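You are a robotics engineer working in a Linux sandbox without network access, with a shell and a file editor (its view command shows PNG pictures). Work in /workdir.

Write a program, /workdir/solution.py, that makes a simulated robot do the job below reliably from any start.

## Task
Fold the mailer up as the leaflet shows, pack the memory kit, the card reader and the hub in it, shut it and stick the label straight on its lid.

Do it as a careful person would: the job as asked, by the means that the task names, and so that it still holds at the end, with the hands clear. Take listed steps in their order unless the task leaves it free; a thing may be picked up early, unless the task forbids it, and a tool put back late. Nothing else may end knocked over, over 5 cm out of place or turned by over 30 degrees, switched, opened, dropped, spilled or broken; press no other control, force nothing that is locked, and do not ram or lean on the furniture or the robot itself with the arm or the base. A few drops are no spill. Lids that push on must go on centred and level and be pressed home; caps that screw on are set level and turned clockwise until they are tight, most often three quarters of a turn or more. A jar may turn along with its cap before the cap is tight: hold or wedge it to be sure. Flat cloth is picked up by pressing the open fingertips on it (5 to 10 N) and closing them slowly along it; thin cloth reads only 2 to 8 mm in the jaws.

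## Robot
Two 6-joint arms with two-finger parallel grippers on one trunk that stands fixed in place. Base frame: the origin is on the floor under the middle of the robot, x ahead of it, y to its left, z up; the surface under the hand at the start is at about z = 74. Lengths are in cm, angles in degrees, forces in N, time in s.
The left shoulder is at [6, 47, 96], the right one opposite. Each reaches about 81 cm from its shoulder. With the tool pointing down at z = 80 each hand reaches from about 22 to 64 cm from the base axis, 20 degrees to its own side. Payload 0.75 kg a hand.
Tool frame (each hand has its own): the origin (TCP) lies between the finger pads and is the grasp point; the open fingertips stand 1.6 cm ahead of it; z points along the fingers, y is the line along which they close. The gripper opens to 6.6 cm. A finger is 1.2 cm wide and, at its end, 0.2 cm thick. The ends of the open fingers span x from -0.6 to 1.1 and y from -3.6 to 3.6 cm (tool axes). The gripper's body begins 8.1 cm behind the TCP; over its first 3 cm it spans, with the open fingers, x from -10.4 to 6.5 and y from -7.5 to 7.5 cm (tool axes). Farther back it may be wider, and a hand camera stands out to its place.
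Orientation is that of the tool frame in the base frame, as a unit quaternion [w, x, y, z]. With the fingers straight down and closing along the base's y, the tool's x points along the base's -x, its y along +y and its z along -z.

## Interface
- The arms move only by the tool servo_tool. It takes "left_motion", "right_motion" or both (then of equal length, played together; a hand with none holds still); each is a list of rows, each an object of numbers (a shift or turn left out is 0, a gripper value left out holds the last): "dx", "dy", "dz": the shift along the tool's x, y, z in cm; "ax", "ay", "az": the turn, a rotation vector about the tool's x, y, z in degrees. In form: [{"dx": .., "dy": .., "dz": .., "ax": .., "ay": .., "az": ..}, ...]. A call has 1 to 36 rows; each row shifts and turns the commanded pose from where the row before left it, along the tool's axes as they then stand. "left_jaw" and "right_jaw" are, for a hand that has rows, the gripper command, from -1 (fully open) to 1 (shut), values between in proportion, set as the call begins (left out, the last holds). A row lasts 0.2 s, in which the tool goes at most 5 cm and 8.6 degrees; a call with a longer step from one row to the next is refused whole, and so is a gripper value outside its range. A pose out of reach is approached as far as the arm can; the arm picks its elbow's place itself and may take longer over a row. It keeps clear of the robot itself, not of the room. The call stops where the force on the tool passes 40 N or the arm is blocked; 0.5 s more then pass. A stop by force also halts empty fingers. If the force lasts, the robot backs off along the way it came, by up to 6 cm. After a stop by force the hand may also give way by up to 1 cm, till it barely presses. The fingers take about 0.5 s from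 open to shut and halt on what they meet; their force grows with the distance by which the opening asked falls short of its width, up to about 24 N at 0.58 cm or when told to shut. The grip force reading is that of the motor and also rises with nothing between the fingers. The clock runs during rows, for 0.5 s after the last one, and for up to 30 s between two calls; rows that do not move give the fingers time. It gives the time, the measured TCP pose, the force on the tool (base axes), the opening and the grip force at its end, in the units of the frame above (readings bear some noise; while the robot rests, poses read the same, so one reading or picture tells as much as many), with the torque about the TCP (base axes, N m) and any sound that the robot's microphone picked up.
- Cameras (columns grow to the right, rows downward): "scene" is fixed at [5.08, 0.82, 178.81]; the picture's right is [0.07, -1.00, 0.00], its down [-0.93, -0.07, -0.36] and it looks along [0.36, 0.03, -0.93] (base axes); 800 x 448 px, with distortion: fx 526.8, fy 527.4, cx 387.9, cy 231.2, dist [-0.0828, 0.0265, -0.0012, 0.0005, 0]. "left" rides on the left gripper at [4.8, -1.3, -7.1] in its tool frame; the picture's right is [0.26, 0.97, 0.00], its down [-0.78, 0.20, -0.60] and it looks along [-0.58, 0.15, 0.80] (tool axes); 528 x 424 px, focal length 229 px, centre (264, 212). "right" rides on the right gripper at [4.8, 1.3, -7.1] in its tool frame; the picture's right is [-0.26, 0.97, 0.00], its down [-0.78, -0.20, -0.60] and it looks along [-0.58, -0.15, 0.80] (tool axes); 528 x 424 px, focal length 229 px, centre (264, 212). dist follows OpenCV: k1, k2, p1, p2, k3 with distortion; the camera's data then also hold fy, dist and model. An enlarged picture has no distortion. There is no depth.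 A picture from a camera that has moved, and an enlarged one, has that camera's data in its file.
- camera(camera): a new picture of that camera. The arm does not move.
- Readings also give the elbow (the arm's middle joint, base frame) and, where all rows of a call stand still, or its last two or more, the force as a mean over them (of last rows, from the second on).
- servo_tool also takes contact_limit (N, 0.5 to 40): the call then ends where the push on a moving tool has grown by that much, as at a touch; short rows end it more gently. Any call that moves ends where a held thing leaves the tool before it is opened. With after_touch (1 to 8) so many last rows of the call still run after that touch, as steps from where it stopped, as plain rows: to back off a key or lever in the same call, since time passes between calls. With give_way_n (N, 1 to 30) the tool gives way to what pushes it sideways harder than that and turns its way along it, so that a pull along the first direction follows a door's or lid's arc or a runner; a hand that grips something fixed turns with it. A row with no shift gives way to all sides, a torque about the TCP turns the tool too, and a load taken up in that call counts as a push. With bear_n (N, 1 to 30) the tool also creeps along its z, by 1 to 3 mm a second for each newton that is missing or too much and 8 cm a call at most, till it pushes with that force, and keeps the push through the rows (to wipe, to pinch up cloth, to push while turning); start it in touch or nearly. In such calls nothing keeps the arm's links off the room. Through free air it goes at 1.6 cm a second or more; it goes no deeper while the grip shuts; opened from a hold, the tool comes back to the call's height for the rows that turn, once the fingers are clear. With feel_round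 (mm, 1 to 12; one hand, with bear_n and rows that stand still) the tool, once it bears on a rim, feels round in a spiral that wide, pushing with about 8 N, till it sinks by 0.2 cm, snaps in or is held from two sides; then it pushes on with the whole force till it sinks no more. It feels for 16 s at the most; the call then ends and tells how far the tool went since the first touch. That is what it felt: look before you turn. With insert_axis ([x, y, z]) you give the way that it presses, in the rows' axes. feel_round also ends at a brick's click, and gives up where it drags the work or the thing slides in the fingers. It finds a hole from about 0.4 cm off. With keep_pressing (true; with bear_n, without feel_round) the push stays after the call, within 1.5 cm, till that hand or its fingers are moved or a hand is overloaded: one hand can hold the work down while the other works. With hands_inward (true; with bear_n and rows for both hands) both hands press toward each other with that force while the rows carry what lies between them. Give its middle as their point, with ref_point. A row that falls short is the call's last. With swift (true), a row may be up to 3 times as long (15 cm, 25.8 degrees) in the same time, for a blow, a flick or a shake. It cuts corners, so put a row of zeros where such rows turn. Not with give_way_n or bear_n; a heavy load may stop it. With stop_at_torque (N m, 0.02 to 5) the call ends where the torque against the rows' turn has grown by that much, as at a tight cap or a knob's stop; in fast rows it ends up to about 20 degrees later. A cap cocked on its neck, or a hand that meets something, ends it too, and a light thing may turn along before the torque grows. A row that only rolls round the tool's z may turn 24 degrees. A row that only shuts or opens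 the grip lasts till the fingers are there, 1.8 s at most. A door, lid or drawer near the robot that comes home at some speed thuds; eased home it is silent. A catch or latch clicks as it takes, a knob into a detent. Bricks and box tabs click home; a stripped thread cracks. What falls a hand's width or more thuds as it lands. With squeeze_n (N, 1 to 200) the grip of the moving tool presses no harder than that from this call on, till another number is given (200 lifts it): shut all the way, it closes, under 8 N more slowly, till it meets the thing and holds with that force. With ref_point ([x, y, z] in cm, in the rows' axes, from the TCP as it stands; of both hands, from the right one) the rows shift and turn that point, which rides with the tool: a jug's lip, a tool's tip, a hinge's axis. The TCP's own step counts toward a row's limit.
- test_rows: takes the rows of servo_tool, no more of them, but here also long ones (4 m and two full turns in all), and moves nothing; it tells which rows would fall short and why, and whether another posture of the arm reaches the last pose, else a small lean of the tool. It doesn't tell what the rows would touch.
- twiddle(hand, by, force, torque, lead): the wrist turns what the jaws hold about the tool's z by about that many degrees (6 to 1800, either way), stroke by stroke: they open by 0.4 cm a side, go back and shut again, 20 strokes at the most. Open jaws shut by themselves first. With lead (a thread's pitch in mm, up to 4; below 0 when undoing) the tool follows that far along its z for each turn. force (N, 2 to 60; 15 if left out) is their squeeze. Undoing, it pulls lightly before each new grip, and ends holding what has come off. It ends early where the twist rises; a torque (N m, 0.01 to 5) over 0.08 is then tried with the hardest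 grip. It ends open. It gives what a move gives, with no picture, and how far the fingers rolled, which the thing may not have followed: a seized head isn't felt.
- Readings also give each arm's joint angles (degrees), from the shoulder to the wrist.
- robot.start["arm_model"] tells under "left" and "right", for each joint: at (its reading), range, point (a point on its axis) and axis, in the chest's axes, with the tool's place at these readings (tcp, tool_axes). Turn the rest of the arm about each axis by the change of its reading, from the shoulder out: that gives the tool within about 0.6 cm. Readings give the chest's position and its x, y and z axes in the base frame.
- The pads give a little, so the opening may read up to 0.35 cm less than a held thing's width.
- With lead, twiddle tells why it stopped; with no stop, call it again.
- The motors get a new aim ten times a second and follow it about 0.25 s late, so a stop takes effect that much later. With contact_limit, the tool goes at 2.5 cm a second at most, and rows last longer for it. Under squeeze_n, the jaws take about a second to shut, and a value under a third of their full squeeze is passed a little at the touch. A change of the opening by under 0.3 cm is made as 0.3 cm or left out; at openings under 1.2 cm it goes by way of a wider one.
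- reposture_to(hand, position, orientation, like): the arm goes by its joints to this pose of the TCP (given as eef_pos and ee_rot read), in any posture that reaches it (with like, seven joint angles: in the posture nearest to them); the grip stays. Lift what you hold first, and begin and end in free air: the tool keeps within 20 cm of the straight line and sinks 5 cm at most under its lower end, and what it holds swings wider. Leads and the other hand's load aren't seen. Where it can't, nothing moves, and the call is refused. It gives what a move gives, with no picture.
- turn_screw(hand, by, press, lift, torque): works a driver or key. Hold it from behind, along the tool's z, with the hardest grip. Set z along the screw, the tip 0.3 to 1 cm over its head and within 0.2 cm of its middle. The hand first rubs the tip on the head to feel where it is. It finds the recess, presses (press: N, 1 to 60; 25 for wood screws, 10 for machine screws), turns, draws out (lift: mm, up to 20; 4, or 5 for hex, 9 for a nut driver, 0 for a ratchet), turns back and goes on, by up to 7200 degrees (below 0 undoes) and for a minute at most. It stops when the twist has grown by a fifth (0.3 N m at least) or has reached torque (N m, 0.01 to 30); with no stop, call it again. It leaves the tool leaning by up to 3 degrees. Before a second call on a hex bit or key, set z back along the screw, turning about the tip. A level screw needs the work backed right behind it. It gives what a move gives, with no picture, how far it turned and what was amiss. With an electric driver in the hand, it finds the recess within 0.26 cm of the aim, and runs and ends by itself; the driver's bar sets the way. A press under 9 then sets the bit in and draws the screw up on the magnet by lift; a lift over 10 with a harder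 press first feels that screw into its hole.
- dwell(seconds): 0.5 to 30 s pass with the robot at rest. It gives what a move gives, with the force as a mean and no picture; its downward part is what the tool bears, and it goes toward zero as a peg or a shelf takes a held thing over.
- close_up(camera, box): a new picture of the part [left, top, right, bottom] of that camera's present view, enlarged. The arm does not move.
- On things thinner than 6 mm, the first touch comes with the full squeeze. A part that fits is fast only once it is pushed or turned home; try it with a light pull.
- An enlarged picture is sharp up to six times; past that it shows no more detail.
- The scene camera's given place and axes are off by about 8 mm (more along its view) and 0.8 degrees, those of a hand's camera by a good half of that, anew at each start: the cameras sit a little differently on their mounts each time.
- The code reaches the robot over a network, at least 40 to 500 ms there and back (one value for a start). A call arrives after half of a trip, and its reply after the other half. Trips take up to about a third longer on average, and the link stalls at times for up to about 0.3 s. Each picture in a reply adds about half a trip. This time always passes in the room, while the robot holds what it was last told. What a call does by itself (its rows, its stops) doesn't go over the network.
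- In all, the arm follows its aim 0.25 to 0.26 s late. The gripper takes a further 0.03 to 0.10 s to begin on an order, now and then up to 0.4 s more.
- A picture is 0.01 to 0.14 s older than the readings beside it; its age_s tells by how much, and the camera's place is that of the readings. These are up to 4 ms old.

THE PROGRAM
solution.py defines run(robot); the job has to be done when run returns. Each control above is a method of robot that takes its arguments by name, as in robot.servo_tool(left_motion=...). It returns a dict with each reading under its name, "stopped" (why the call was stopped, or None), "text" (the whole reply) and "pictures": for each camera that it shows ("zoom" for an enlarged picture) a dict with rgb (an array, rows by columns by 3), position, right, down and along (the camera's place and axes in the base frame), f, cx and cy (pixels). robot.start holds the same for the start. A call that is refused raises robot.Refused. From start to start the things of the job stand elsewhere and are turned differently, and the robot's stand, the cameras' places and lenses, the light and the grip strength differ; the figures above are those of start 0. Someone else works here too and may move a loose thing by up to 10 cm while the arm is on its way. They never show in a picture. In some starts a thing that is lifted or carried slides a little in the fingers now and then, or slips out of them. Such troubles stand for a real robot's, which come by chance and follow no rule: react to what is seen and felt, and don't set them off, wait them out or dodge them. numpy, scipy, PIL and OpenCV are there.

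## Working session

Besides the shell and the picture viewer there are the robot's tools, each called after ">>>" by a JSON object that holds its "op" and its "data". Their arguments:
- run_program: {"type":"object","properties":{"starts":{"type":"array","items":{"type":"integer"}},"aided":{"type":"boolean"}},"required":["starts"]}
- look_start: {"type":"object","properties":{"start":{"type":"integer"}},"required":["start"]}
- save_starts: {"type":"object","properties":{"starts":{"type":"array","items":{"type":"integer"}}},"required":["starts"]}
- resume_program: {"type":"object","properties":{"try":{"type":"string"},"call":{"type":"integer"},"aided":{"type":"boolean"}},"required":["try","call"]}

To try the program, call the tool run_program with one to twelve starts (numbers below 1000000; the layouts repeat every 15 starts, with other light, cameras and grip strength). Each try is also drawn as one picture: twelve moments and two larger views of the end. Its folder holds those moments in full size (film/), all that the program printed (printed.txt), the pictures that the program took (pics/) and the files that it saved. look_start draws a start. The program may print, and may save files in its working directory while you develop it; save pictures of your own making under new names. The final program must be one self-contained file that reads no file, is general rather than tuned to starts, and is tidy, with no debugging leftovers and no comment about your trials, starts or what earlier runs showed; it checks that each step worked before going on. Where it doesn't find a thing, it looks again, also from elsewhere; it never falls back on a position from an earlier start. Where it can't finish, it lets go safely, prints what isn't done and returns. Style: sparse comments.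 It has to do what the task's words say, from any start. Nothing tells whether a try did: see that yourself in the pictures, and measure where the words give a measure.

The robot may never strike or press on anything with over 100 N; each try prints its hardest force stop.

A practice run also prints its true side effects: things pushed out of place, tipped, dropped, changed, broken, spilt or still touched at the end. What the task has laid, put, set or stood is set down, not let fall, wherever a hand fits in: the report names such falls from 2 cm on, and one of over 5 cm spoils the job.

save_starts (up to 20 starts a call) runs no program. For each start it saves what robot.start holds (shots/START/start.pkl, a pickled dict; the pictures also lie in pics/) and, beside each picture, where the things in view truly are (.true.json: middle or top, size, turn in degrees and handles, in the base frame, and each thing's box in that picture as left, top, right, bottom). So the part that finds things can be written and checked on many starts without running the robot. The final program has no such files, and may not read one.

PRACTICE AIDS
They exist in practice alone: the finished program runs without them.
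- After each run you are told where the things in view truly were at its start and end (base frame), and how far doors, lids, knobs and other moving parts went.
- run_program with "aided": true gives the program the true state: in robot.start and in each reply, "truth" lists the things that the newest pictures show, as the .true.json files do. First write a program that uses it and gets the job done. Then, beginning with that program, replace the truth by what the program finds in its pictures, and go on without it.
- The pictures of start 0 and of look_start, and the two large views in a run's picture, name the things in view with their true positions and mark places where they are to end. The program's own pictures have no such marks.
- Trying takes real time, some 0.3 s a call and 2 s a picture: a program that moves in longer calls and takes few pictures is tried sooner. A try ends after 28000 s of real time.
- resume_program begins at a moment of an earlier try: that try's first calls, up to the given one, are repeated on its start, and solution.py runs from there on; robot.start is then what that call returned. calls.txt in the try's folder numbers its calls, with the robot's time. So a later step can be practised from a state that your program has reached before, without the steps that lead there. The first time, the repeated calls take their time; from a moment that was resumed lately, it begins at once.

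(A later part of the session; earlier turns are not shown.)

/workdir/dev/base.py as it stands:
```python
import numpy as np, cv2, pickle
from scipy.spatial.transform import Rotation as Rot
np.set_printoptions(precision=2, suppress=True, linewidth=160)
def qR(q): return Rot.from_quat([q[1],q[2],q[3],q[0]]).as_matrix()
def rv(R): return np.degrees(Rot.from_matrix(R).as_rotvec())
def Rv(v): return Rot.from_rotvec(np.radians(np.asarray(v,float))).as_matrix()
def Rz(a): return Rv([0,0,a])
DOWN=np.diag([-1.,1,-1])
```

```bash
cd /workdir; cat > dev/mont.py <<'E'
import sys
from PIL import Image, ImageDraw
# usage: mont.py out cols scale files...
out,cols,sc=sys.argv[1],int(sys.argv[2]),float(sys.argv[3])
fs=sys.argv[4:]
ims=[Image.open(f).convert('RGB') for f in fs]
ims=[i.resize((int(i.width*sc),int(i.height*sc)),Image.LANCZOS) for i in ims]
w=max(i.width for i in ims);h=max(i.height for i in ims)
W=Image.new('RGB',(w*cols,h*((len(ims)+cols-1)//cols)))
d=ImageDraw.Draw(W)
for k,i in enumerate(ims):
    W.paste(i,((k%cols)*w,(k//cols)*h)); d.text(((k%cols)*w+3,(k//cols)*h+3),fs[k].split('/')[-1][:-4],fill=(255,0,255))
W.save(out)
E
python3 dev/mont.py /tmp/a.png 3 1 runs/004*/pics/0[45]*png
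cat > dev/rect.py <<'E'
import numpy as np, cv2, json, pickle
def proj(p,P):
    d=P-np.asarray(p['position']); z=d@np.asarray(p['along'])
    x=d@np.asarray(p['right'])/z; y=d@np.asarray(p['down'])/z
    if 'dist' in p:
        k1,k2,p1,p2,k3=p['dist']; r2=x*x+y*y; k=1+k1*r2+k2*r2**2+k3*r2**3
        x,y=x*k+2*p1*x*y+p2*(r2+2*x*x), y*k+p1*(r2+2*y*y)+2*p2*x*y
    return np.stack([p['cx']+p['f']*x,p['cy']+p.get('fy',p['f'])*y],-1)
def load(f):
    p=json.load(open(f[:-4]+'.json')); p['rgb']=cv2.imread(f)[:,:,::-1].copy(); return p
E
python3 - <<'E'
import sys; sys.path.insert(0,'/workdir/dev')
from rect import *
p=load('/workdir/runs/003_start0/pics/006_zoom.png')
a=np.radians(-71.2); c=np.array([33.1,8.8,74.2]); U=np.array([np.cos(a),np.sin(a),0]);V=np.array([-np.sin(a),np.cos(a),0])
s=25
u,v=np.meshgrid(np.arange(-26*s,26*s)/s,-np.arange(-32*s,15*s)/s)
q=proj(p,c+u[...,None]*U+v[...,None]*V).astype(np.float32)
im=cv2.remap(p['rgb'],q[...,0],q[...,1],cv2.INTER_CUBIC)
for k in range(-25,35,5):
    cv2.line(im,((k+26)*s,0),((k+26)*s,20),(255,0,0)); cv2.line(im,(0,(32-k)*s),(20,(32-k)*s),(255,0,0))
cv2.imwrite('/tmp/b.png',im[:,:,::-1])
E
```

```text
(no output)
```

View /tmp/a.png

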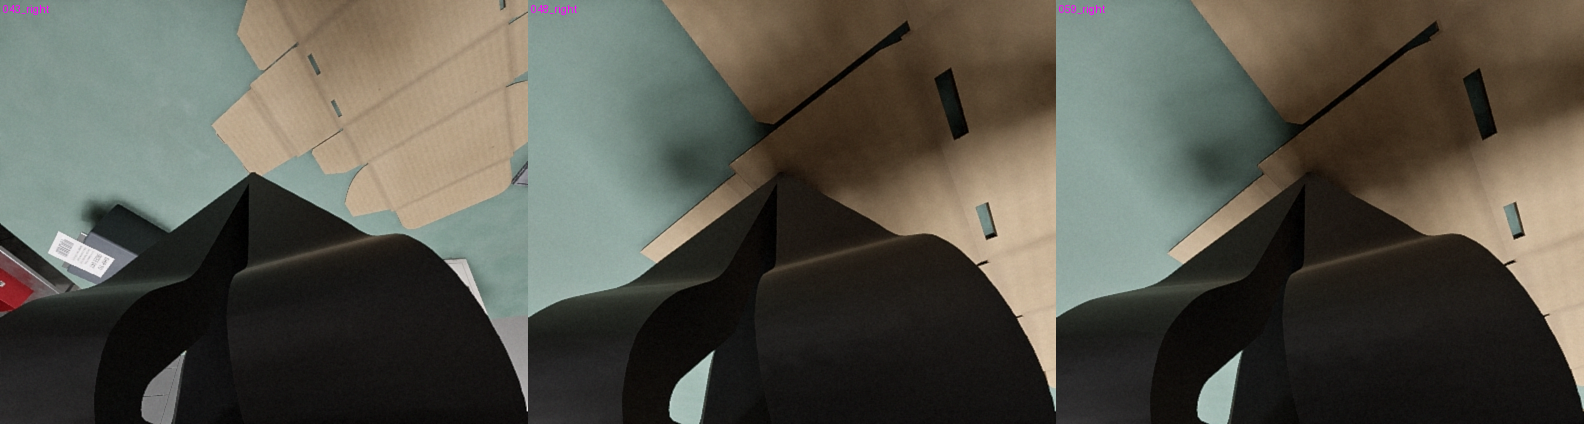

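View /tmp/b.png

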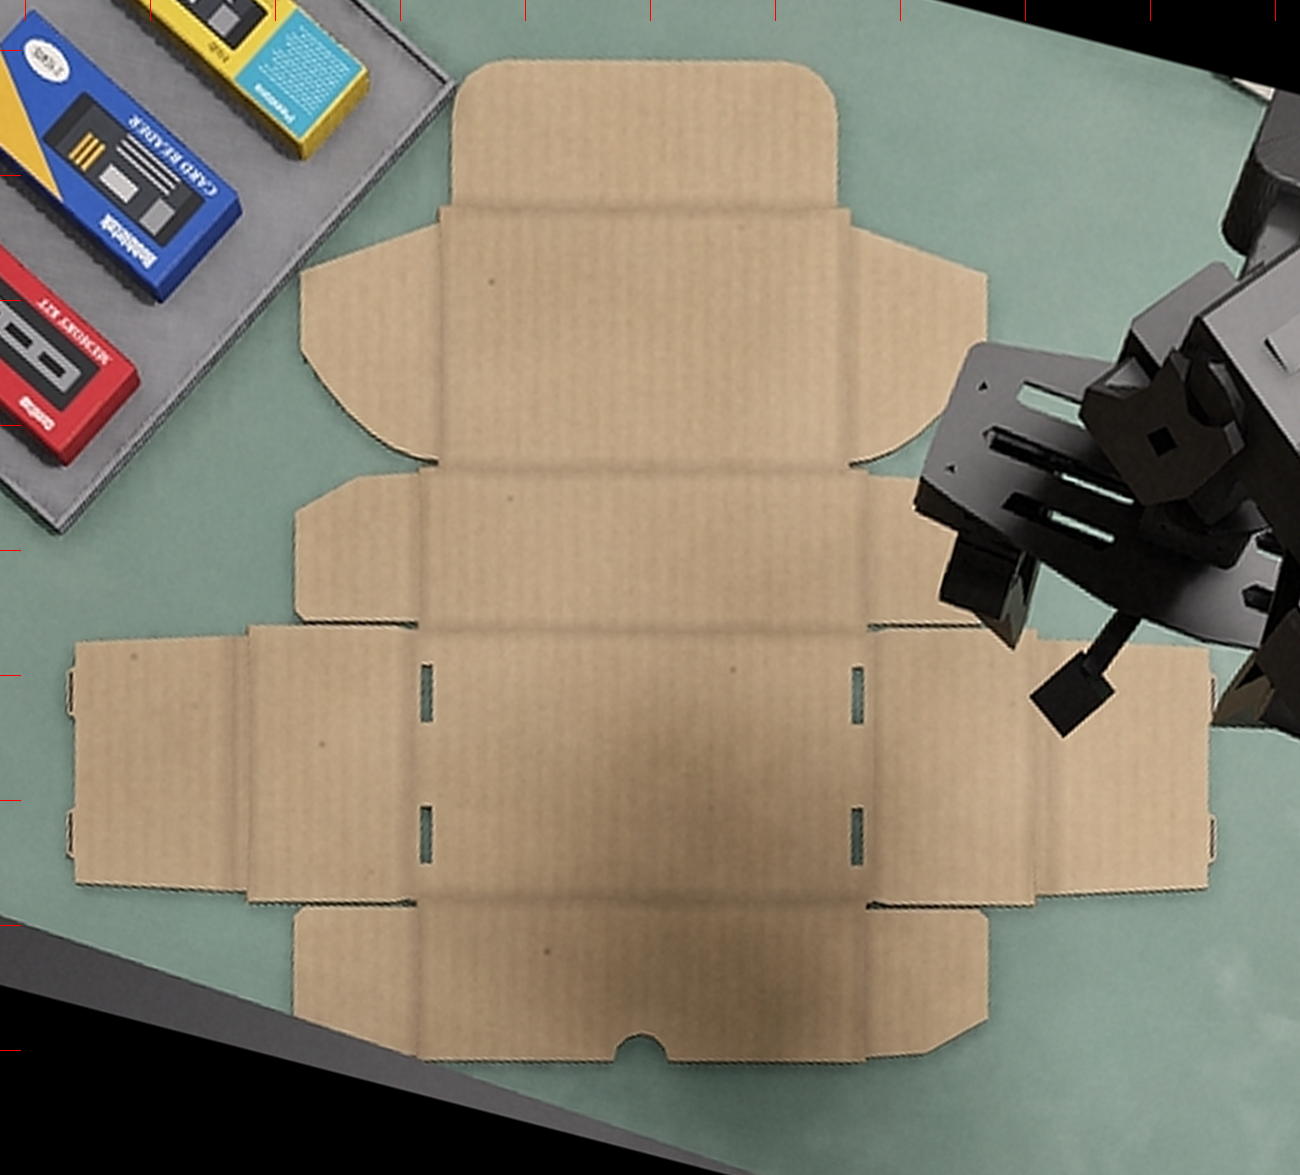

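```bash
cd /workdir
cat > dev/mot.py <<'E'
LOG=[]
_lf=open('log.txt','w')
def log(*a):
    print(*a,file=_lf); _lf.flush()
class Bot:
    def __init__(s,robot,cmd=None):
        s.robot=robot; s.r=robot.start
        s.cmd=cmd or {h:(np.array(s.r[h+'_eef_pos'])+[0,0,.5],DOWN.copy()) for h in('left','right')}
    def pose(s,h): return np.array(s.r[h+'_eef_pos']),qR(s.r[h+'_ee_rot'])
    def rows(s,start,poses):
        p,R=start; out=[]
        for q,S in poses:
            d=R.T@(q-p); a=rv(R.T@S)
            out.append(dict(zip(('dx','dy','dz','ax','ay','az'),map(float,(*d,*a))))); p,R=q,S
        return out
    def play(s,paths,jaw=None,**kw):
        n=max(len(v) for v in paths.values())
        paths={h:list(v)+[v[-1]]*(n-len(v)) for h,v in paths.items()}
        for i in range(0,n,36):
            a={h+'_motion':s.rows(s.cmd[h],v[i:i+36]) for h,v in paths.items()}
            a.update({h+'_jaw':j for h,j in (jaw or {}).items()})
            s.r=s.robot.servo_tool(**a,**kw)
            st=s.r['stopped']
            for h,v in paths.items():
                v=v[i:i+36]
                if st:
                    import re
                    k=int(re.search(r'row (\d+)',st).group(1))-1
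                    p0=(v[k-1] if k else s.cmd[h])[0]; d=v[k][0]-p0
                    t=(s.pose(h)[0]-p0)@d/(d@d) if d@d>1e-8 else 0
                    s.cmd[h]=(p0+t*d,v[k][1])
                else: s.cmd[h]=v[-1]
            LOG.append(dict(r={k:v for k,v in s.r.items() if k!='pictures'},cmd=dict(s.cmd),paths={h:v[i:i+36] for h,v in paths.items()}))
            if st or 'short' in s.r['text']:
                log('STOP',st,s.r['text'].split('\n')[-1] if not st else '')
            if st: return st
    def line(s,a,b,step=3.,turn=7.,n=None):
        d=rv(a[1].T@b[1])
        n=n or max(1,int(np.ceil(max(np.linalg.norm(b[0]-a[0])/step,np.linalg.norm(d)/turn))))
        return [(a[0]+(b[0]-a[0])*t,a[1]@Rv(d*t)) for t in np.arange(1,n+1)/n]
    def go(s,step=3.,jaw=None,kw={},**to):
        to={h:(np.array(v[0],float),v[1]) for h,v in to.items()}
        n=max(len(s.line(s.cmd[h],v,step)) for h,v in to.items())
        return s.play({h:s.line(s.cmd[h],v,n=n) for h,v in to.items()},jaw,**kw)
    def grip(s,**j): s.play({h:[s.cmd[h]]*2 for h in j},j)
    def pic(s,c):
        r=s.robot.camera(camera=c); s.truth=r.get('truth'); p=r['pictures'][c]
        LOG.append(dict(pic=c,r={k:v for k,v in s.r.items() if k!='pictures'},cam=p,truth=s.truth)); return p
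    def zoom(s,P,size,c='scene'):
        cam=s.robot.start['pictures'][c] if not hasattr(s,'scene') else s.scene
        d=np.array(P)-cam['position']; z=d@cam['along']; x=cam['cx']+cam['f']*d@cam['right']/z; y=cam['cy']+cam['f']*d@cam['down']/z
        h=min(cam['f']*size/z/2,223); w=h*800/448
        x=np.clip(x,w,800-w); y=np.clip(y,h,448-h)
        r=s.robot.close_up(camera=c,box=[int(x-w),int(y-h),int(x+w),int(y+h)]); s.truth=r.get('truth'); return r['pictures']['zoom']
    def save(s): pickle.dump(LOG,open('log.pkl','wb'))
E
cat > dev/e2.py <<'E'
def run(robot):
    b=Bot(robot)
    b.go(left=([35,20,95],DOWN),right=([35,-20,100],DOWN))
    for j in (-1,1):
      b.grip(left=j)
      for a in (0,90):
        b.go(left=([35,20,95],Rz(-a)@DOWN)); b.zoom([35,20,104],30)
    b.go(left=([35,20,95],DOWN))
    rng=np.random.default_rng(0)
    for i in range(60):
        to={}
        for h,sg in(('left',1),('right',-1)):
            if i%4==0:
                p=np.array([rng.uniform(28,45),sg*rng.uniform(15,30),rng.uniform(85,95)]); R=Rv([rng.uniform(-40,10)*sg,rng.uniform(-20,10),0])@Rz(rng.uniform(-60,60))@DOWN
            else:
                p=b.cmd[h][0]+rng.normal(0,1.2,3); R=Rv(rng.normal(0,2,3))@b.cmd[h][1]
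            to[h]=(p,R)
        b.go(step=3 if i%4==0 else 1,**to)
    b.save()
E
cat dev/base.py dev/mot.py dev/e2.py > solution.py
```

```text
(no output)
```

>>> {"op": "run_program", "data": {"starts": [2]}}

```text
start 2: the program ran to its end; ended at 119 s after 72 calls; force stops 0; side effects: none; picture: runs/005_start2/film.png
truly, at the start (base frame, cm): mailer middle [32.4, 0.1, 74.1], turned -95.0 degrees; memory kit middle [29.2, 39.7, 75.2], turned 102.0 degrees; mailer inside top [32.8, 0.1, 74.3], turned -95.0 degrees; card reader middle [36.6, 41.2, 75.2], turned 102.0 degrees; hub middle [44.1, 42.7, 75.2], turned 102.0 degrees; label middle [35.8, -39.3, 81.5], turned -52.0 degrees; order tray middle [36.6, 41.2, 74.4], turned 102.0 degrees; mailer front wall middle [23.8, 0.8, 74.1], turned to 0.0 degrees (shut 90.0, open 0.0); mailer left inner wall middle [34.0, 19.8, 74.1], turned to 0.0 degrees (shut 90.0, open 0.0); mailer right front ear middle [23.0, -10.5, 74.1], turned to -0.0 degrees (shut 90.0, open 0.0); mailer left front ear middle [24.8, 12.1, 74.1], turned to -0.0 degrees (shut 90.0, open 0.0); mailer back wall middle [41.1, -0.6, 74.1], turned to -0.0 degrees (shut 90.0, open 0.0); mailer right outer wall middle [31.4, -12.4, 74.1], turned to -0.0 degrees (shut 90.0, open 0.0); mailer left outer wall middle [33.4, 12.7, 74.1], turned to -0.0 degrees (shut 90.0, open 0.0); mailer left wall top middle [33.7, 16.3, 74.1], turned to 0.0 degrees (shut 90.0, open 0.0); mailer right wall top middle [31.1, -16.0, 74.1], turned to 0.0 degrees (shut 90.0, open 0.0)
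truly, at the end (base frame, cm): mailer middle [32.4, 0.1, 74.1], turned -95.0 degrees; memory kit middle [29.2, 39.7, 75.2], turned 102.0 degrees; mailer inside top [32.8, 0.1, 74.3], turned -95.0 degrees; card reader middle [36.6, 41.2, 75.2], turned 102.0 degrees; hub middle [44.1, 42.7, 75.2], turned 102.0 degrees; label middle [35.8, -39.3, 81.5], turned -52.0 degrees; label feeder middle [39.1, -36.6, 77.7], turned -52.0 degrees; mailer left inner wall middle [34.0, 19.8, 74.1], turned to 0.0 degrees (shut 90.0, open 0.0); mailer left wall top middle [33.7, 16.3, 74.1], turned to 0.0 degrees (shut 90.0, open 0.0); mailer left outer wall middle [33.4, 12.7, 74.1], turned to -0.0 degrees (shut 90.0, open 0.0); mailer right inner wall middle [30.9, -19.5, 74.1], turned to 0.0 degrees (shut 90.0, open 0.0); mailer left back ear middle [41.8, 10.8, 74.1], turned to 0.0 degrees (shut 90.0, open 0.0); mailer right wall top middle [31.1, -16.0, 74.1], turned to 0.0 degrees (shut 90.0, open 0.0); mailer left front ear middle [24.8, 12.1, 74.1], turned to -0.0 degrees (shut 90.0, open 0.0); mailer right outer wall middle [31.4, -12.4, 74.1], turned to -0.0 degrees (shut 90.0, open 0.0); mailer left lid wing middle [50.3, 9.3, 74.1], turned to 0.0 degrees (shut 90.0, open 0.0)
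truly, parts that move: mailer front wall turns from 90 (shut) to 0 (open) degrees: 0 at the start, 0 to 0 on the way, 0 at the end; mailer left inner wall turns from 90 (shut) to 0 (open) degrees: 0 at the start, 0 to 0 on the way, 0 at the end; mailer right front ear turns from 90 (shut) to 0 (open) degrees: -0 at the start, -0 to -0 on the way, -0 at the end; mailer left front ear turns from 90 (shut) to 0 (open) degrees: -0 at the start, -0 to -0 on the way, -0 at the end; mailer back wall turns from 90 (shut) to 0 (open) degrees: -0 at the start, -0 to -0 on the way, -0 at the end; mailer right outer wall turns from 90 (shut) to 0 (open) degrees: -0 at the start, -0 to -0 on the way, -0 at the end; mailer left outer wall turns from 90 (shut) to 0 (open) degrees: -0 at the start, -0 to -0 on the way, -0 at the end; mailer left wall top turns from 90 (shut) to 0 (open) degrees: 0 at the start, 0 to 0 on the way, 0 at the end
```

```bash
cd /workdir; ls runs/005*; cat runs/005*/log.txt; python3 dev/mont.py /tmp/a.png 2 1 runs/005*/pics/*zoom.png
```

```text
calls.txt
film
film.png
log.pkl
log.txt
pics
printed.txt
solution.py
```

View /tmp/a.png

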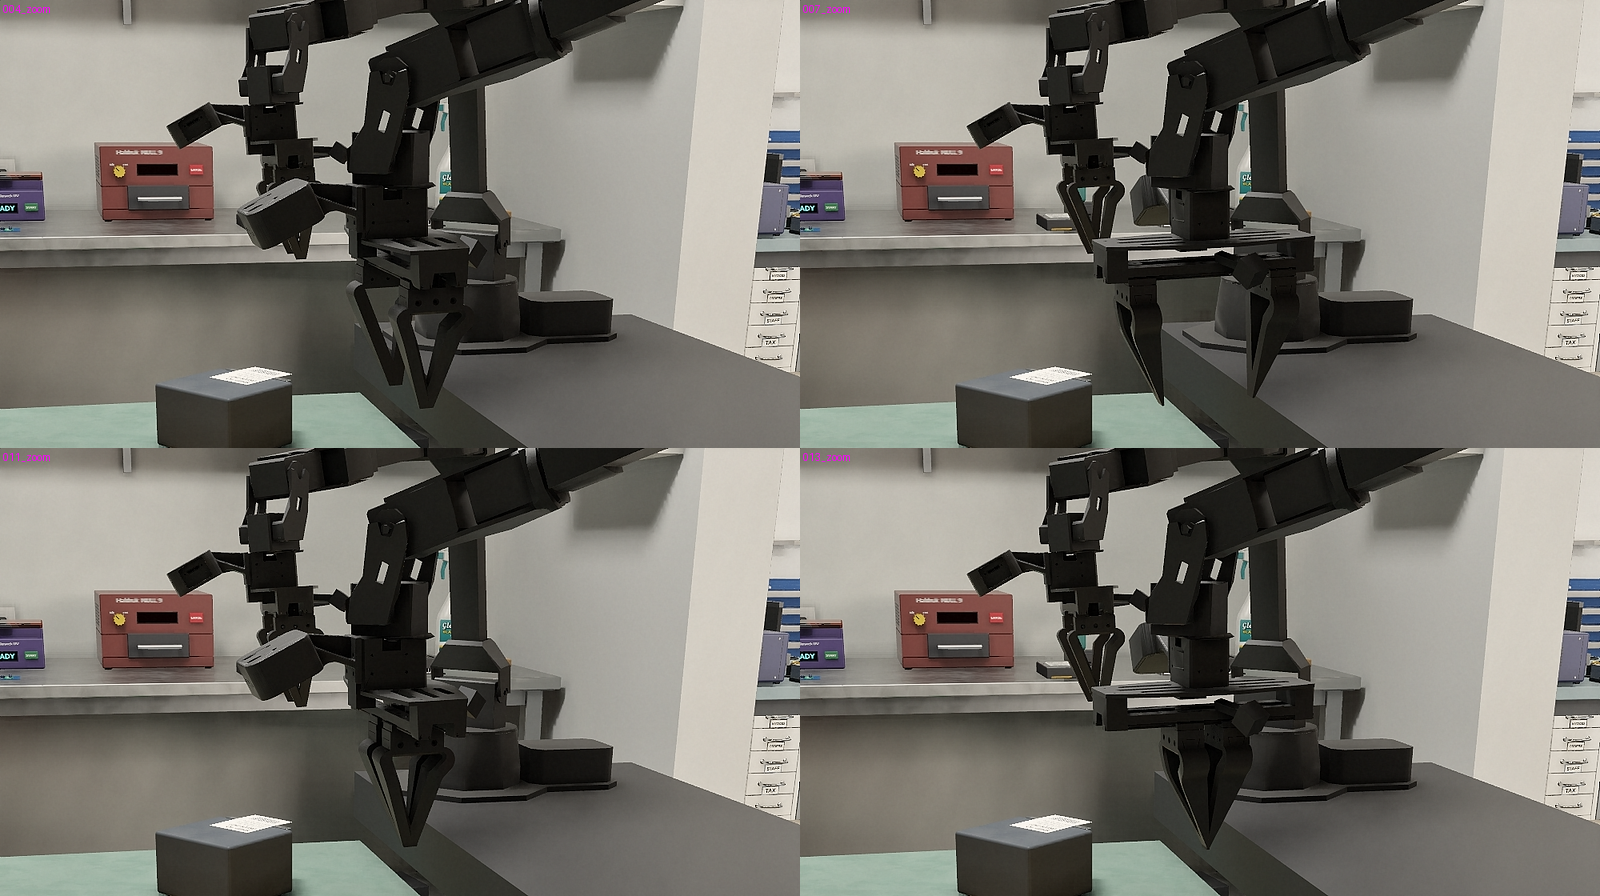

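```bash
cd /workdir; cat > dev/kin.py <<'E'
class Chain:
    """Forward and inverse kinematics of one arm, joint angles in degrees."""
    def __init__(s, model, chest):
        keep=[0,1,3,4,5,6]
        s.at=np.array(model['at'])[keep]; s.range=np.array(model['range'])[keep]
        s.point=np.array(model['point'])[keep]+chest
        s.axis=np.array(model['axis'])[keep]; s.axis/=np.linalg.norm(s.axis,axis=1)[:,None]
        s.tcp=np.array(model['tcp'])+chest
        u,_,vt=np.linalg.svd(np.array(model['tool_axes']).T); s.R=u@vt
    def frames(s,q):
        R=np.eye(3); t=np.zeros(3); pts=[]; axs=[]
        for a,p,d in zip(s.axis,s.point,np.radians(q-s.at)):
            pts.append(R@p+t); axs.append(R@a)
            S=cv2.Rodrigues(a*d)[0]; t=t+R@(p-S@p); R=R@S
        return R@s.tcp+t,R@s.R,np.array(pts),np.array(axs)
    def fk(s,q): return s.frames(q)[:2]
    def jac(s,q):
        p,R,pts,axs=s.frames(q)
        return np.vstack([np.cross(axs,p-pts).T*np.pi/180,axs.T])
    def ik(s,pose,q):
        q=np.array(q,float)
        for _ in range(30):
            p,R,pts,axs=s.frames(q)
            e=np.r_[pose[0]-p,rv(pose[1]@R.T)]
            if np.abs(e).max()<1e-3: break
            J=np.vstack([np.cross(axs,p-pts).T*np.pi/180,axs.T])
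            d=np.linalg.solve(J.T@J+1e-5*np.eye(6),J.T@e)
            q+=d*min(1,20/np.abs(d).max())
        return q
E
cat > /tmp/an.py <<'E'
exec(open('/workdir/dev/base.py').read()); exec(open('/workdir/dev/kin.py').read())
L=pickle.load(open('/workdir/runs/005_start2/log.pkl','rb')); st=pickle.load(open('/workdir/shots/2/start.pkl','rb'))
import matplotlib
E
python3 /tmp/an.py 2>&1 | tail -1
cat > /tmp/an.py <<'E'
exec(open('/workdir/dev/base.py').read()); exec(open('/workdir/dev/kin.py').read())
L=pickle.load(open('/workdir/runs/005_start2/log.pkl','rb')); st=pickle.load(open('/workdir/shots/2/start.pkl','rb'))
K=[0,1,3,4,5,6]
for h in ('left','right'):
    c=Chain(st['arm_model'][h],np.array(st['chest position']))
    prev=None; E=[];D=[];Q=[];F=[]
    for l in L:
        if h not in l['paths']: continue
        r=l['r']; q=np.array(r[h+'_joint angles'])[K]
        p,R=c.fk(q); F.append(np.r_[p-r[h+'_eef_pos'],rv(R@qR(r[h+'_ee_rot']).T)])
        qc=c.ik(l['cmd'][h],q); qp=c.ik(l['paths'][h][-2],q) if len(l['paths'][h])>1 else prev
        if qp is not None: E.append(q-qc); D.append(qc-qp); Q.append(q)
        prev=qc
    E=np.array(E);D=np.array(D);Q=np.array(Q)
    print(h,'fk err',np.abs(F).max(0))
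    for j in range(6):
        a=E[D[:,j]>.7,j]; b=E[D[:,j]<-.7,j]
        print(j,'up',len(a),np.percentile(a,[10,50,90]),'down',len(b),np.percentile(b,[10,50,90]),'range',E[:,j].min().round(2),E[:,j].max().round(2))
    if h=='right':
        for e,d,q in list(zip(E,D,Q))[:24]: print(q.round(0),d.round(1),e.round(1))
E
python3 /tmp/an.py
```

```text
ModuleNotFoundError: No module named 'matplotlib'
left fk err [0.05 0.06 0.05 0.14 0.17 0.14]
0 up 14 [-0.39 -0.31 -0.14] down 13 [0.21 0.3  0.41] range -0.58 0.67
1 up 17 [0.2  0.32 0.47] down 13 [1.21 1.34 1.68] range 0.11 1.74
2 up 16 [-0.71 -0.45 -0.2 ] down 18 [0.4  0.63 0.93] range -0.89 0.98
3 up 19 [-1.13 -0.69 -0.14] down 19 [-0.55  0.24  0.39] range -1.3 0.68
4 up 20 [0.02 0.18 0.37] down 12 [0.31 0.5  0.67] range -0.28 0.75
5 up 28 [-0.91 -0.39  0.13] down 25 [0.06 0.54 1.06] range -1.19 1.16
right fk err [0.06 0.06 0.06 0.15 0.18 0.17]
0 up 19 [-0.88 -0.65 -0.44] down 14 [-0.1   0.07  0.27] range -1.04 0.39
1 up 16 [-0.33  0.01  0.37] down 13 [0.82 1.26 1.45] range -0.53 2.02
2 up 21 [-0.75 -0.42 -0.19] down 19 [0.35 0.62 1.03] range -1.04 1.33
3 up 12 [-0.28  0.18  0.51] down 19 [0.65 1.05 1.7 ] range -0.32 1.93
4 up 20 [-0.74 -0.05  0.75] down 17 [-0.17  0.21  0.71] range -0.79 1.4
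5 up 25 [-2.61 -1.58 -0.86] down 18 [-1.22 -0.63 -0.27] range -2.9 0.08
[43.  9. 91.  0. 81. 43.] [-3.4 -2.2  4.2 -0.  -2.  -3.4] [ 0.1  1.1 -0.5  0.1  0.2 -0.3]
[35. 16. 99. -3. 72. 95.] [-1.1  1.3  0.4 -0.1 -0.8  5.6] [ 0.4  0.1 -0.3  0.3  0.1 -0.7]
[35. 16. 99. -1. 70. 94.] [ 0.1  0.1 -0.1  0.4 -0.7 -0.2] [-0.1 -0.1  0.1  0.4  0.1 -0.4]
[ 35.  16. 102.  -0.  68.  93.] [ 0.1 -1.   1.6  0.6 -0.8 -0.5] [-0.1  1.3 -0.4  0.2  0.2 -0.4]
[35. 19. 95.  1. 73. 88.] [-0.3  2.3 -3.8  0.3  2.9 -2.4] [ 0.2 -0.   0.7  0.3 -0.3 -0.3]
[ 51.  12. 109. -12.  52. 112.] [ 1.3 -0.2  0.7 -1.4 -1.1  2.2] [-0.7  0.9 -0.1  0.8 -0.1 -1.3]
[ 52.  16. 101. -14.  59. 111.] [ 0.1  1.8 -3.2 -0.6  2.5 -0.6] [-0.3 -0.3  1.   0.4 -0.4  0. ]
[ 54.  20.  94. -15.  63. 115.] [ 0.8  1.3 -2.2 -0.4  1.4  1.4] [-0.5 -0.4  1.   0.6 -0.4 -1. ]
[ 56.  23.  90. -16.  65. 115.] [ 0.9  1.7 -2.2 -0.1  1.2 -0.4] [-0.3 -0.5  1.3  0.5 -0.8 -0.1]
[ 52.   6. 120. -24.  51.  39.] [-0.5 -1.3  1.9 -0.4 -1.1 -5.3] [ 0.1  0.8 -0.2  0.5 -0.3 -0.4]
[ 49.   3. 120. -20.  52.  30.] [-1.2 -0.9 -0.3  1.4  0.4 -3. ] [ 0.1  0.8  0.7  0.4 -0.5 -0.8]
[ 52.   2. 122. -24.  52.  36.] [ 2.2 -0.1  1.2 -2.2  0.1  3.3] [-0.8  0.8 -0.2  0.7 -0.6 -1.3]
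[ 58.   1. 123. -23.  53.  39.] [ 1.3 -0.3  0.1  0.3  0.4  0.8] [-0.6  0.5  0.  -0.1 -0.4 -0.8]
[ 48.  15. 100. -19.  61.  12.] [-0.5  1.  -1.7  0.2  0.7 -1.6] [ 0.  -0.2  0.6  0.4 -0.2 -0.5]
[ 48.  14.  98. -18.  66.  13.] [ 0.2 -0.7 -0.5  0.2  1.5  0.7] [-0.5  1.   1.   0.4 -0.6 -1.2]
[ 48.  14. 102. -21.  58.  17.] [-0.1  0.   1.5 -1.2 -2.5  1.5] [-0.1  1.  -0.1  1.1 -0.4 -1.4]
[ 52.  14. 102. -26.  59.  26.] [ 2.   0.7 -0.9 -2.4  1.   4.2] [-0.5 -0.3  1.1  0.7 -0.8 -1.1]
[ 36.   4. 127.  12.  43. -28.] [-2.2 -0.3  2.2  5.  -0.3 -7.8] [ 0.   1.1 -0.3  0.5 -0.2 -1.2]
[ 39.   6. 125.  13.  40. -28.] [ 1.1  1.3 -0.9  0.4 -0.8  0.3] [-0.6 -0.2  0.7  0.6  0.1 -1.8]
[ 39.   7. 125.  18.  39. -30.] [ 0.   0.4  0.4  2.9 -0.6 -2. ] [-0.5 -0.  -0.1  0.1  0.3 -0.6]
[ 43.   7. 133.  12.  28. -22.] [ 1.4 -0.4  2.7 -3.4 -3.8  4.2] [-0.8  1.  -0.4  1.9  0.3 -2.7]
[ 25.  -7. 128.  16.  48. -31.] [-2.7 -1.3 -1.5  0.5  3.1 -1. ] [-0.1  1.3  0.6  0.9 -0.2 -1.6]
[ 32.  -7. 128.  12.  44. -21.] [ 1.9  0.3  0.2 -1.2 -1.2  2.6] [-0.9  0.4 -0.4  1.4  0.2 -2.3]
[ 32.  -1. 123.   7.  42. -18.] [ 0.2  1.7 -1.5 -1.2 -0.3  0.8] [-1.   0.1  0.5  1.5  0.4 -2.5]
```

```bash
cd /workdir; cat > /tmp/an.py <<'E'
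exec(open('/workdir/dev/base.py').read()); exec(open('/workdir/dev/kin.py').read())
from scipy.optimize import least_squares
L=pickle.load(open('/workdir/runs/005_start2/log.pkl','rb')); st=pickle.load(open('/workdir/shots/2/start.pkl','rb'))
K=[0,1,3,4,5,6]
for h in ('left','right'):
    c=Chain(st['arm_model'][h],np.array(st['chest position']))
    p0=np.array(st[h+'_eef_pos'])+[0,0,.5]
    data=[]
    for l in L:
        if h not in l['paths']: continue
        r=l['r']; q=np.array(r[h+'_joint angles'])[K]
        q=c.ik((np.array(r[h+'_eef_pos']),qR(r[h+'_ee_rot'])),q)*.5+q*.5
        p,R,pts,axs=c.frames(q)
        tau=np.cross(axs,p-pts)@np.array(r[h+'_force'])/100+axs@np.array(r[h+'_ft_torque'])
        # gravity levers
        el=pts[2]; wr=pts[4]; g=np.array([0,0,-1.])
        lev=np.array([[np.cross(x-pts[j],g)@axs[j]/100*(j<=m) for x,m in((el,1),(wr,3),(p-R[:,2]*12,5),(p-R[:,2]*12-R[:,0]*5,5))] for j in range(6)])
        data.append((q,l['cmd'][h],tau,lev,c.ik(l['cmd'][h],q)-c.ik(l['paths'][h][-2],q) if len(l['paths'][h])>1 else np.zeros(6)))
    def errs(x):
        S=Rv(x[3:6]); return np.array([q-c.ik((p0+x[:3]+S@(cm[0]-p0),S@cm[1]),q) for q,cm,*_ in data])
    T=np.array([d[2] for d in data]); G=np.array([d[3] for d in data]); D=np.array([d[4] for d in data])
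    def res(x,out=False):
        E=errs(x); o=[]
        for j in range(6):
            A=np.c_[T[:,j],G[:,j,:]] ; k=np.linalg.lstsq(A,E[:,j],rcond=1e-3)[0]; o.append(E[:,j]-A@k)
            if out: print(j,k,'rms',o[-1].std().round(3),'up',np.percentile(E[D[:,j]>.7,j],[10,50,90]),'dn',np.percentile(E[D[:,j]<-.7,j],[10,50,90]),'tau',np.median(T[D[:,j]>.7,j]).round(2),np.median(T[D[:,j]<-.7,j]).round(2))
        return np.concatenate(o)
    s=least_squares(res,np.zeros(6),diff_step=None,x_scale=1,jac=lambda x:np.array([(res(x+.1*e)-res(x))/.1 for e in np.eye(6)]).T,max_nfev=6)
    print(h,s.x,'meas0',rv(qR(st[h+'_ee_rot'])@DOWN.T)); res(s.x,True)
E
python3 /tmp/an.py
```

```text
left [ 0.29 -0.17 -0.32  0.45  0.48 -0.26] meas0 [ 0.46  1.15 -0.23]
0 [0.24 0.   0.   0.   0.  ] rms 0.236 up [-0.35 -0.2  -0.16] dn [0.15 0.24 0.38] tau -0.43 0.28
1 [ 0.14 -1.46 -8.6   8.59 -0.22] rms 0.434 up [-0.73 -0.59 -0.46] dn [0.26 0.43 0.77] tau 0.45 0.05
2 [ 0.24  0.   -3.01  6.2  -0.84] rms 0.18 up [-0.11  0.12  0.33] dn [0.97 1.21 1.48] tau -2.0 2.5
3 [-0.25 -0.   -0.    5.57  0.08] rms 0.243 up [-0.55 -0.29 -0.1 ] dn [-0.01  0.22  0.47] tau 0.14 -0.03
4 [-0.06  0.    0.   -3.52  5.11] rms 0.204 up [-0.15  0.07  0.19] dn [0.11 0.37 0.44] tau 1.16 -0.34
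5 [ 3.94  0.    0.   -0.01  7.81] rms 0.249 up [-0.56 -0.27 -0.09] dn [0.28 0.49 0.74] tau -0.08 0.07
right [-0.07 -0.13  0.74  0.89 -0.29  0.59] meas0 [-0.57  0.34  0.46]
0 [0.33 0.   0.   0.   0.  ] rms 0.315 up [-0.51 -0.32 -0.17] dn [0.18 0.42 0.56] tau -0.43 0.11
1 [ 0.27 -7.58  9.61 -8.12  2.78] rms 0.502 up [0.09 0.17 0.35] dn [1.1  1.26 1.51] tau 0.35 0.26
2 [ 0.24  0.    0.91  2.31 -0.98] rms 0.179 up [-0.16  0.01  0.24] dn [0.93 1.13 1.4 ] tau -1.99 2.43
3 [-0.23  0.    0.01  9.28 -0.3 ] rms 0.295 up [-0.78 -0.49 -0.34] dn [-0.05  0.3   0.46] tau 0.2 -0.15
4 [-0.07 -0.    0.    7.03 -0.4 ] rms 0.233 up [-0.43 -0.26 -0.06] dn [-0.03  0.18  0.44] tau 1.11 -1.22
5 [ 3.98 -0.    0.   -0.    0.69] rms 0.379 up [-0.62 -0.35  0.03] dn [-0.07  0.39  0.94] tau -0.05 0.04
```

```bash
cd /workdir
cat > dev/ex.py <<'E'
def tr(b,name):
    for t in b.truth or []:
        if t['name']==name: return t
def ang(b,tag=''):
    m=tr(b,'mailer')
    log(tag,'t',b.r['time'],m and (m['centre'],m['yaw'],m['tilt']),{''.join(w[0] for w in t['name'].split()[1:]):t['now'] for t in b.truth or [] if 'now' in t and abs(t['now'])>1})
class Fr:
    def __init__(s,c,yaw): s.c=np.array([c[0],c[1],74.]); s.R=Rz(yaw)
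    def p(s,u,v,w): return s.c+s.R@[u,v,w]
    def tool(s,pt,R,tip=(0,0,1.6)):
        R=s.R@R; return s.p(*pt)-R@np.array(tip),R
D0=Rz(90)@DOWN   # in mailer frame: fingers down, closing along u, camera toward the front
E
cat > dev/e3.py <<'E'
def run(robot):
    b=Bot(robot); F=Fr([35.4,11.3],-86.7)
    look=lambda tag:(b.zoom(F.p(10,0,4),32),ang(b,tag),log('   ',b.pose('right')[0],b.r['right_force']))
    RL=Rv([0,-20,0])@D0
    RR=Rv([0,55,0])@D0; tip=(0,-3.4,1.6)
    b.go(left=F.tool((-3,0,12),RL),right=F.tool((25,0,12),RR,tip),jaw=dict(left=1))
    b.go(left=F.tool((-3,0,3),RL),right=F.tool((25,0,3),RR,tip))
    look('over')
    for h,R,t,u in(('left',RL,(0,0,1.6),-3),('right',RR,tip,25)):
        b.go(step=.3,kw=dict(contact_limit=4),**{h:F.tool((u,0,-2),R,t)})
        p,S=b.pose(h); log(h,F.R.T@(p+S@t-F.c),F.R.T@(b.cmd[h][0]+b.cmd[h][1]@t-F.c))
    b.go(left=(b.cmd['left'][0]-[0,0,1.2],b.cmd['left'][1]),right=(b.cmd['right'][0]-[0,0,.4],b.cmd['right'][1]))
    look('down'); b.pic('right')
    for i in range(4):
        b.go(step=.3,right=(b.cmd['right'][0]+F.R@[-1.2,0,0],b.cmd['right'][1])); look('push')
    b.pic('right')
    b.save()
E
cat dev/base.py dev/mot.py dev/ex.py dev/e3.py > solution.py; cat > dev/last.sh <<'E'
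#!/bin/bash
# prints log of the latest run and makes /tmp/a.png from its pictures: last.sh cols scale [glob]
d=$(ls -d /workdir/runs/* | sort | tail -1); echo $d; cat $d/log.txt
fs=$(ls $d/pics/${3:-*}.png | grep -v /000_)
[ -n "$fs" ] && python3 /workdir/dev/mont.py /tmp/a.png ${1:-3} ${2:-0.65} $fs
E
chmod +x dev/last.sh
```

```text
(no output)
```

>>> {"op": "run_program", "data": {"starts": [3], "aided": true}}

```text
start 3: the program ran to its end; ended at 18 s after 17 calls; force stops 0; side effects: post mailer is still touched; picture: runs/006_start3/film.png
truly, at the start (base frame, cm): mailer middle [35.4, 11.3, 74.1], turned -87.0 degrees; memory kit middle [45.4, 42.0, 75.2], turned 82.0 degrees; mailer inside top [35.8, 11.3, 74.3], turned -87.0 degrees; card reader middle [52.9, 40.9, 75.2], turned 82.0 degrees; hub middle [60.5, 39.9, 75.2], turned 82.0 degrees; label middle [32.9, -32.3, 81.5], turned -95.0 degrees; mailer right outer wall middle [35.9, -1.3, 74.1], turned to -0.0 degrees (shut 90.0, open 0.0); mailer right wall top middle [36.1, -4.8, 74.1], turned to 0.0 degrees (shut 90.0, open 0.0); mailer right inner wall middle [36.2, -8.4, 74.1], turned to 0.0 degrees (shut 90.0, open 0.0); mailer right front ear middle [27.4, -0.4, 74.1], turned to -0.0 degrees (shut 90.0, open 0.0); mailer right back ear middle [44.4, 0.3, 74.1], turned to 0.0 degrees (shut 90.0, open 0.0); mailer left inner wall middle [34.5, 31.0, 74.1], turned to 0.0 degrees (shut 90.0, open 0.0); mailer left wall top middle [34.6, 27.5, 74.1], turned to 0.0 degrees (shut 90.0, open 0.0); order tray middle [52.9, 40.9, 74.4], turned 82.0 degrees; mailer left back ear middle [43.3, 23.1, 74.1], turned to 0.0 degrees (shut 90.0, open 0.0); mailer front wall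 middle [26.7, 10.9, 74.1], turned to 0.0 degrees (shut 90.0, open 0.0)
truly, at the end (base frame, cm): mailer middle [35.6, 11.0, 74.1], turned -87.0 degrees; memory kit middle [45.4, 42.0, 75.2], turned 82.0 degrees; mailer inside top [36.0, 11.0, 74.3], turned -87.0 degrees; card reader middle [52.9, 40.9, 75.2], turned 82.0 degrees; hub middle [60.5, 39.9, 75.2], turned 82.0 degrees; label middle [32.9, -32.3, 81.5], turned -95.0 degrees; mailer right inner wall middle [36.6, -8.7, 74.2], turned to -0.0 degrees (shut 90.0, open 0.0); mailer right wall top middle [36.4, -5.2, 74.2], turned to -0.0 degrees (shut 90.0, open 0.0); mailer left outer wall middle [35.0, 23.6, 74.2], turned to 0.0 degrees (shut 90.0, open 0.0); mailer front wall middle [27.0, 10.6, 74.2], turned to 0.0 degrees (shut 90.0, open 0.0); mailer back wall middle [44.3, 11.4, 74.1], turned to 0.0 degrees (shut 90.0, open 0.0); mailer right outer wall middle [36.2, -1.6, 74.2], turned to 0.0 degrees (shut 90.0, open 0.0); mailer left front ear middle [26.6, 21.9, 74.2], turned to 0.0 degrees (shut 90.0, open 0.0); mailer left back ear middle [43.6, 22.7, 74.2], turned to 0.0 degrees (shut 90.0, open 0.0); mailer left wall top middle [34.8, 27.1, 74.2], turned to -0.0 degrees (shut 90.0, open 0.0); mailer right back ear middle [44.7, 0.0, 74.2], turned to 0.0 degrees (shut 90.0, open 0.0)
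truly, parts that move: mailer right outer wall turns from 90 (shut) to 0 (open) degrees: -0 at the start, -0 to -0 on the way, 0 at the end; mailer right wall top turns from 90 (shut) to 0 (open) degrees: 0 at the start, 0 to 0 on the way, -0 at the end; mailer right inner wall turns from 90 (shut) to 0 (open) degrees: 0 at the start, 0 to 0 on the way, -0 at the end; mailer right front ear turns from 90 (shut) to 0 (open) degrees: -0 at the start, -0 to -0 on the way, -0 at the end; mailer right back ear turns from 90 (shut) to 0 (open) degrees: 0 at the start, 0 to 0 on the way, 0 at the end; mailer left inner wall turns from 90 (shut) to 0 (open) degrees: 0 at the start, 0 to 0 on the way, -0 at the end; mailer left wall top turns from 90 (shut) to 0 (open) degrees: 0 at the start, 0 to 0 on the way, -0 at the end; mailer left back ear turns from 90 (shut) to 0 (open) degrees: 0 at the start, 0 to 0 on the way, 0 at the end
```

```bash
/workdir/dev/last.sh
```

```text
/workdir/runs/006_start3
over t 3.9 ([35.4, 11.3, 74.1], -87.0, 0) {}
    [ 36.59 -12.98  80.89] [-0.7, -0.9, 3.6]
STOP stopped in row 11 (left hand): the force on the tool changed by as much as was asked; the commanded pose now lies on the row's line, as far along as the tool got 
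left [-3.13 -0.    0.39] [-3.  -0.   0.4]
STOP stopped in row 3 (right hand): the force on the tool changed by as much as was asked; the commanded pose now lies on the row's line, as far along as the tool got 
right [25.05 -0.36  2.83] [25.   -0.    2.82]
down t 9.4 ([35.6, 11.0, 74.1], -87.0, 0) {}
    [ 36.62 -12.99  80.59] [-1.6, -1.6, 2.7]
push t 11.7 ([35.6, 11.0, 74.1], -87.0, 0) {}
    [ 36.47 -12.11  80.46] [-5.5, -3.8, 3.7]
push t 13.6 ([35.6, 11.0, 74.1], -87.0, 0) {}
    [ 36.39 -10.89  80.53] [-4.9, -3.9, 3.5]
push t 15.5 ([35.6, 11.0, 74.1], -87.0, 0) {}
    [36.31 -9.78 80.46] [-4.4, -4.7, 3.9]
push t 17.3 ([35.6, 11.0, 74.1], -87.0, 0) {}
    [36.46 -8.56 80.47] [-4.9, -4.7, 3.4]
```

View /tmp/a.png

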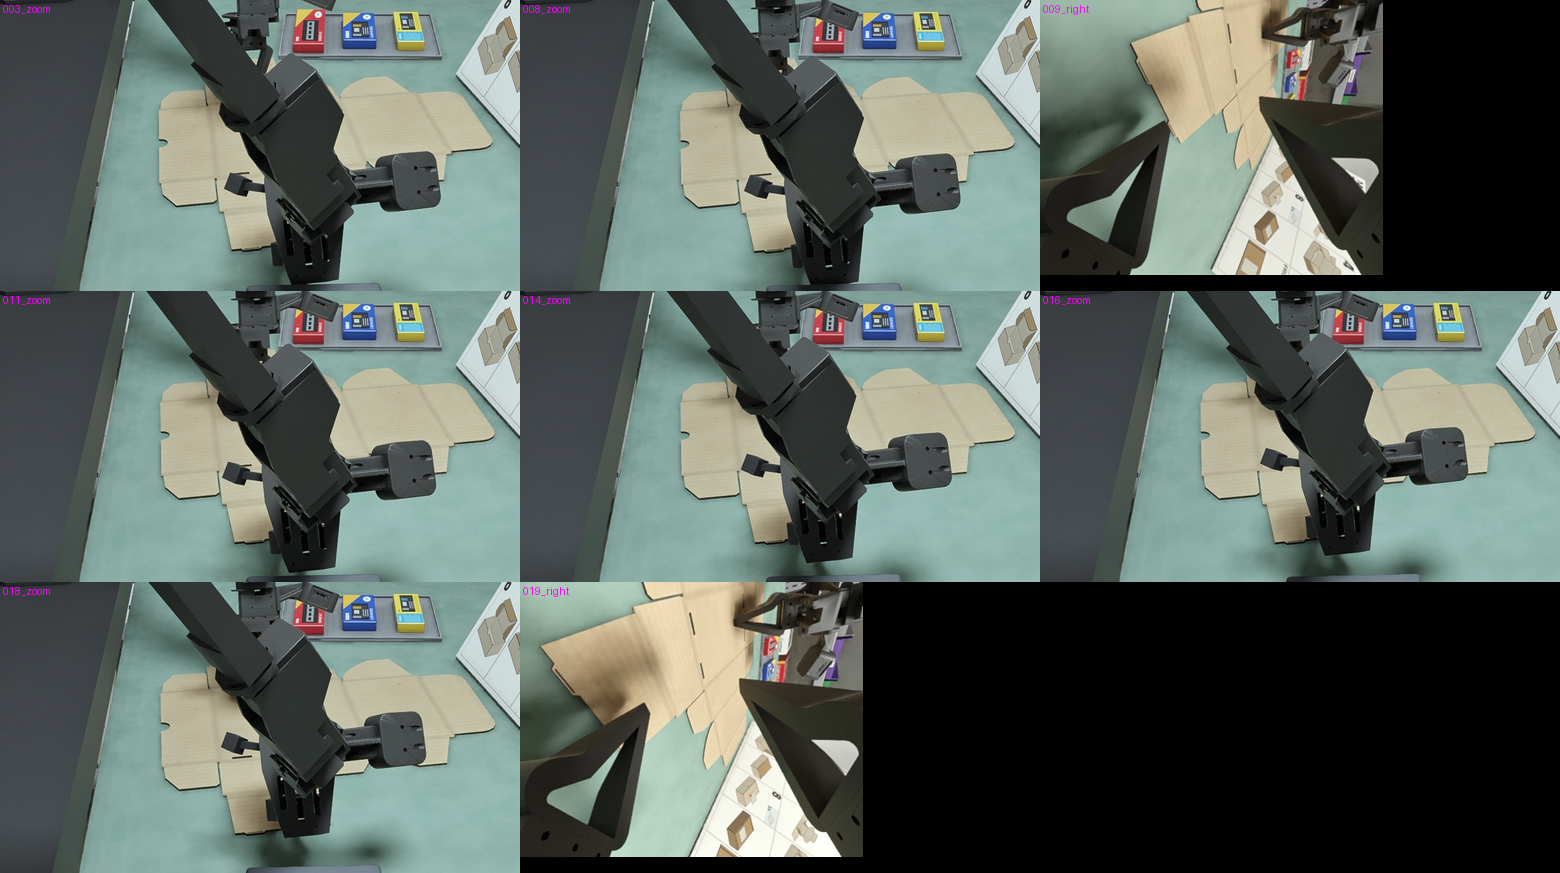

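```bash
cd /workdir; cat >> dev/ex.py <<'E'
def touch(b,h,lag=.6):
    for i in range(10):
        b.go(step=.4,**{h:(b.cmd[h][0]-[0,0,.8],b.cmd[h][1])})
        e=b.pose(h)[0][2]-b.cmd[h][0][2]
        if e>lag: return e
def shift(b,h,d,step=.4,jaw=None): b.go(step=step,jaw=jaw,**{h:(b.cmd[h][0]+d,b.cmd[h][1])})
E
cat > dev/e3.py <<'E'
def run(robot):
    b=Bot(robot); F=Fr([35.4,11.3],-86.7)
    def where(h,t): p,S=b.pose(h); return F.R.T@(p+S@t-F.c),F.R.T@(b.cmd[h][0]+b.cmd[h][1]@t-F.c)
    look=lambda tag:(b.pic('right'),ang(b,tag),log('   ',*where('right',tip),b.r['right_force']))
    RL=Rv([0,-20,0])@D0
    RR=Rv([0,55,0])@D0; tip=(0,-3.4,1.6)
    b.go(left=F.tool((-3,0,12),RL),right=F.tool((25,0,12),RR,tip),jaw=dict(left=1))
    b.go(left=F.tool((-3,0,2),RL),right=F.tool((25,0,2),RR,tip))
    for h,t,lag in(('left',(0,0,1.6),1),('right',tip,.4)):
        touch(b,h,lag); log(h,*where(h,t))
    look('down')
    for i in range(5):
        shift(b,'right',F.R@[-1.2,0,0]); look('push')
    b.save()
E
cat dev/base.py dev/mot.py dev/ex.py dev/e3.py > solution.py
```

```text
(no output)
```

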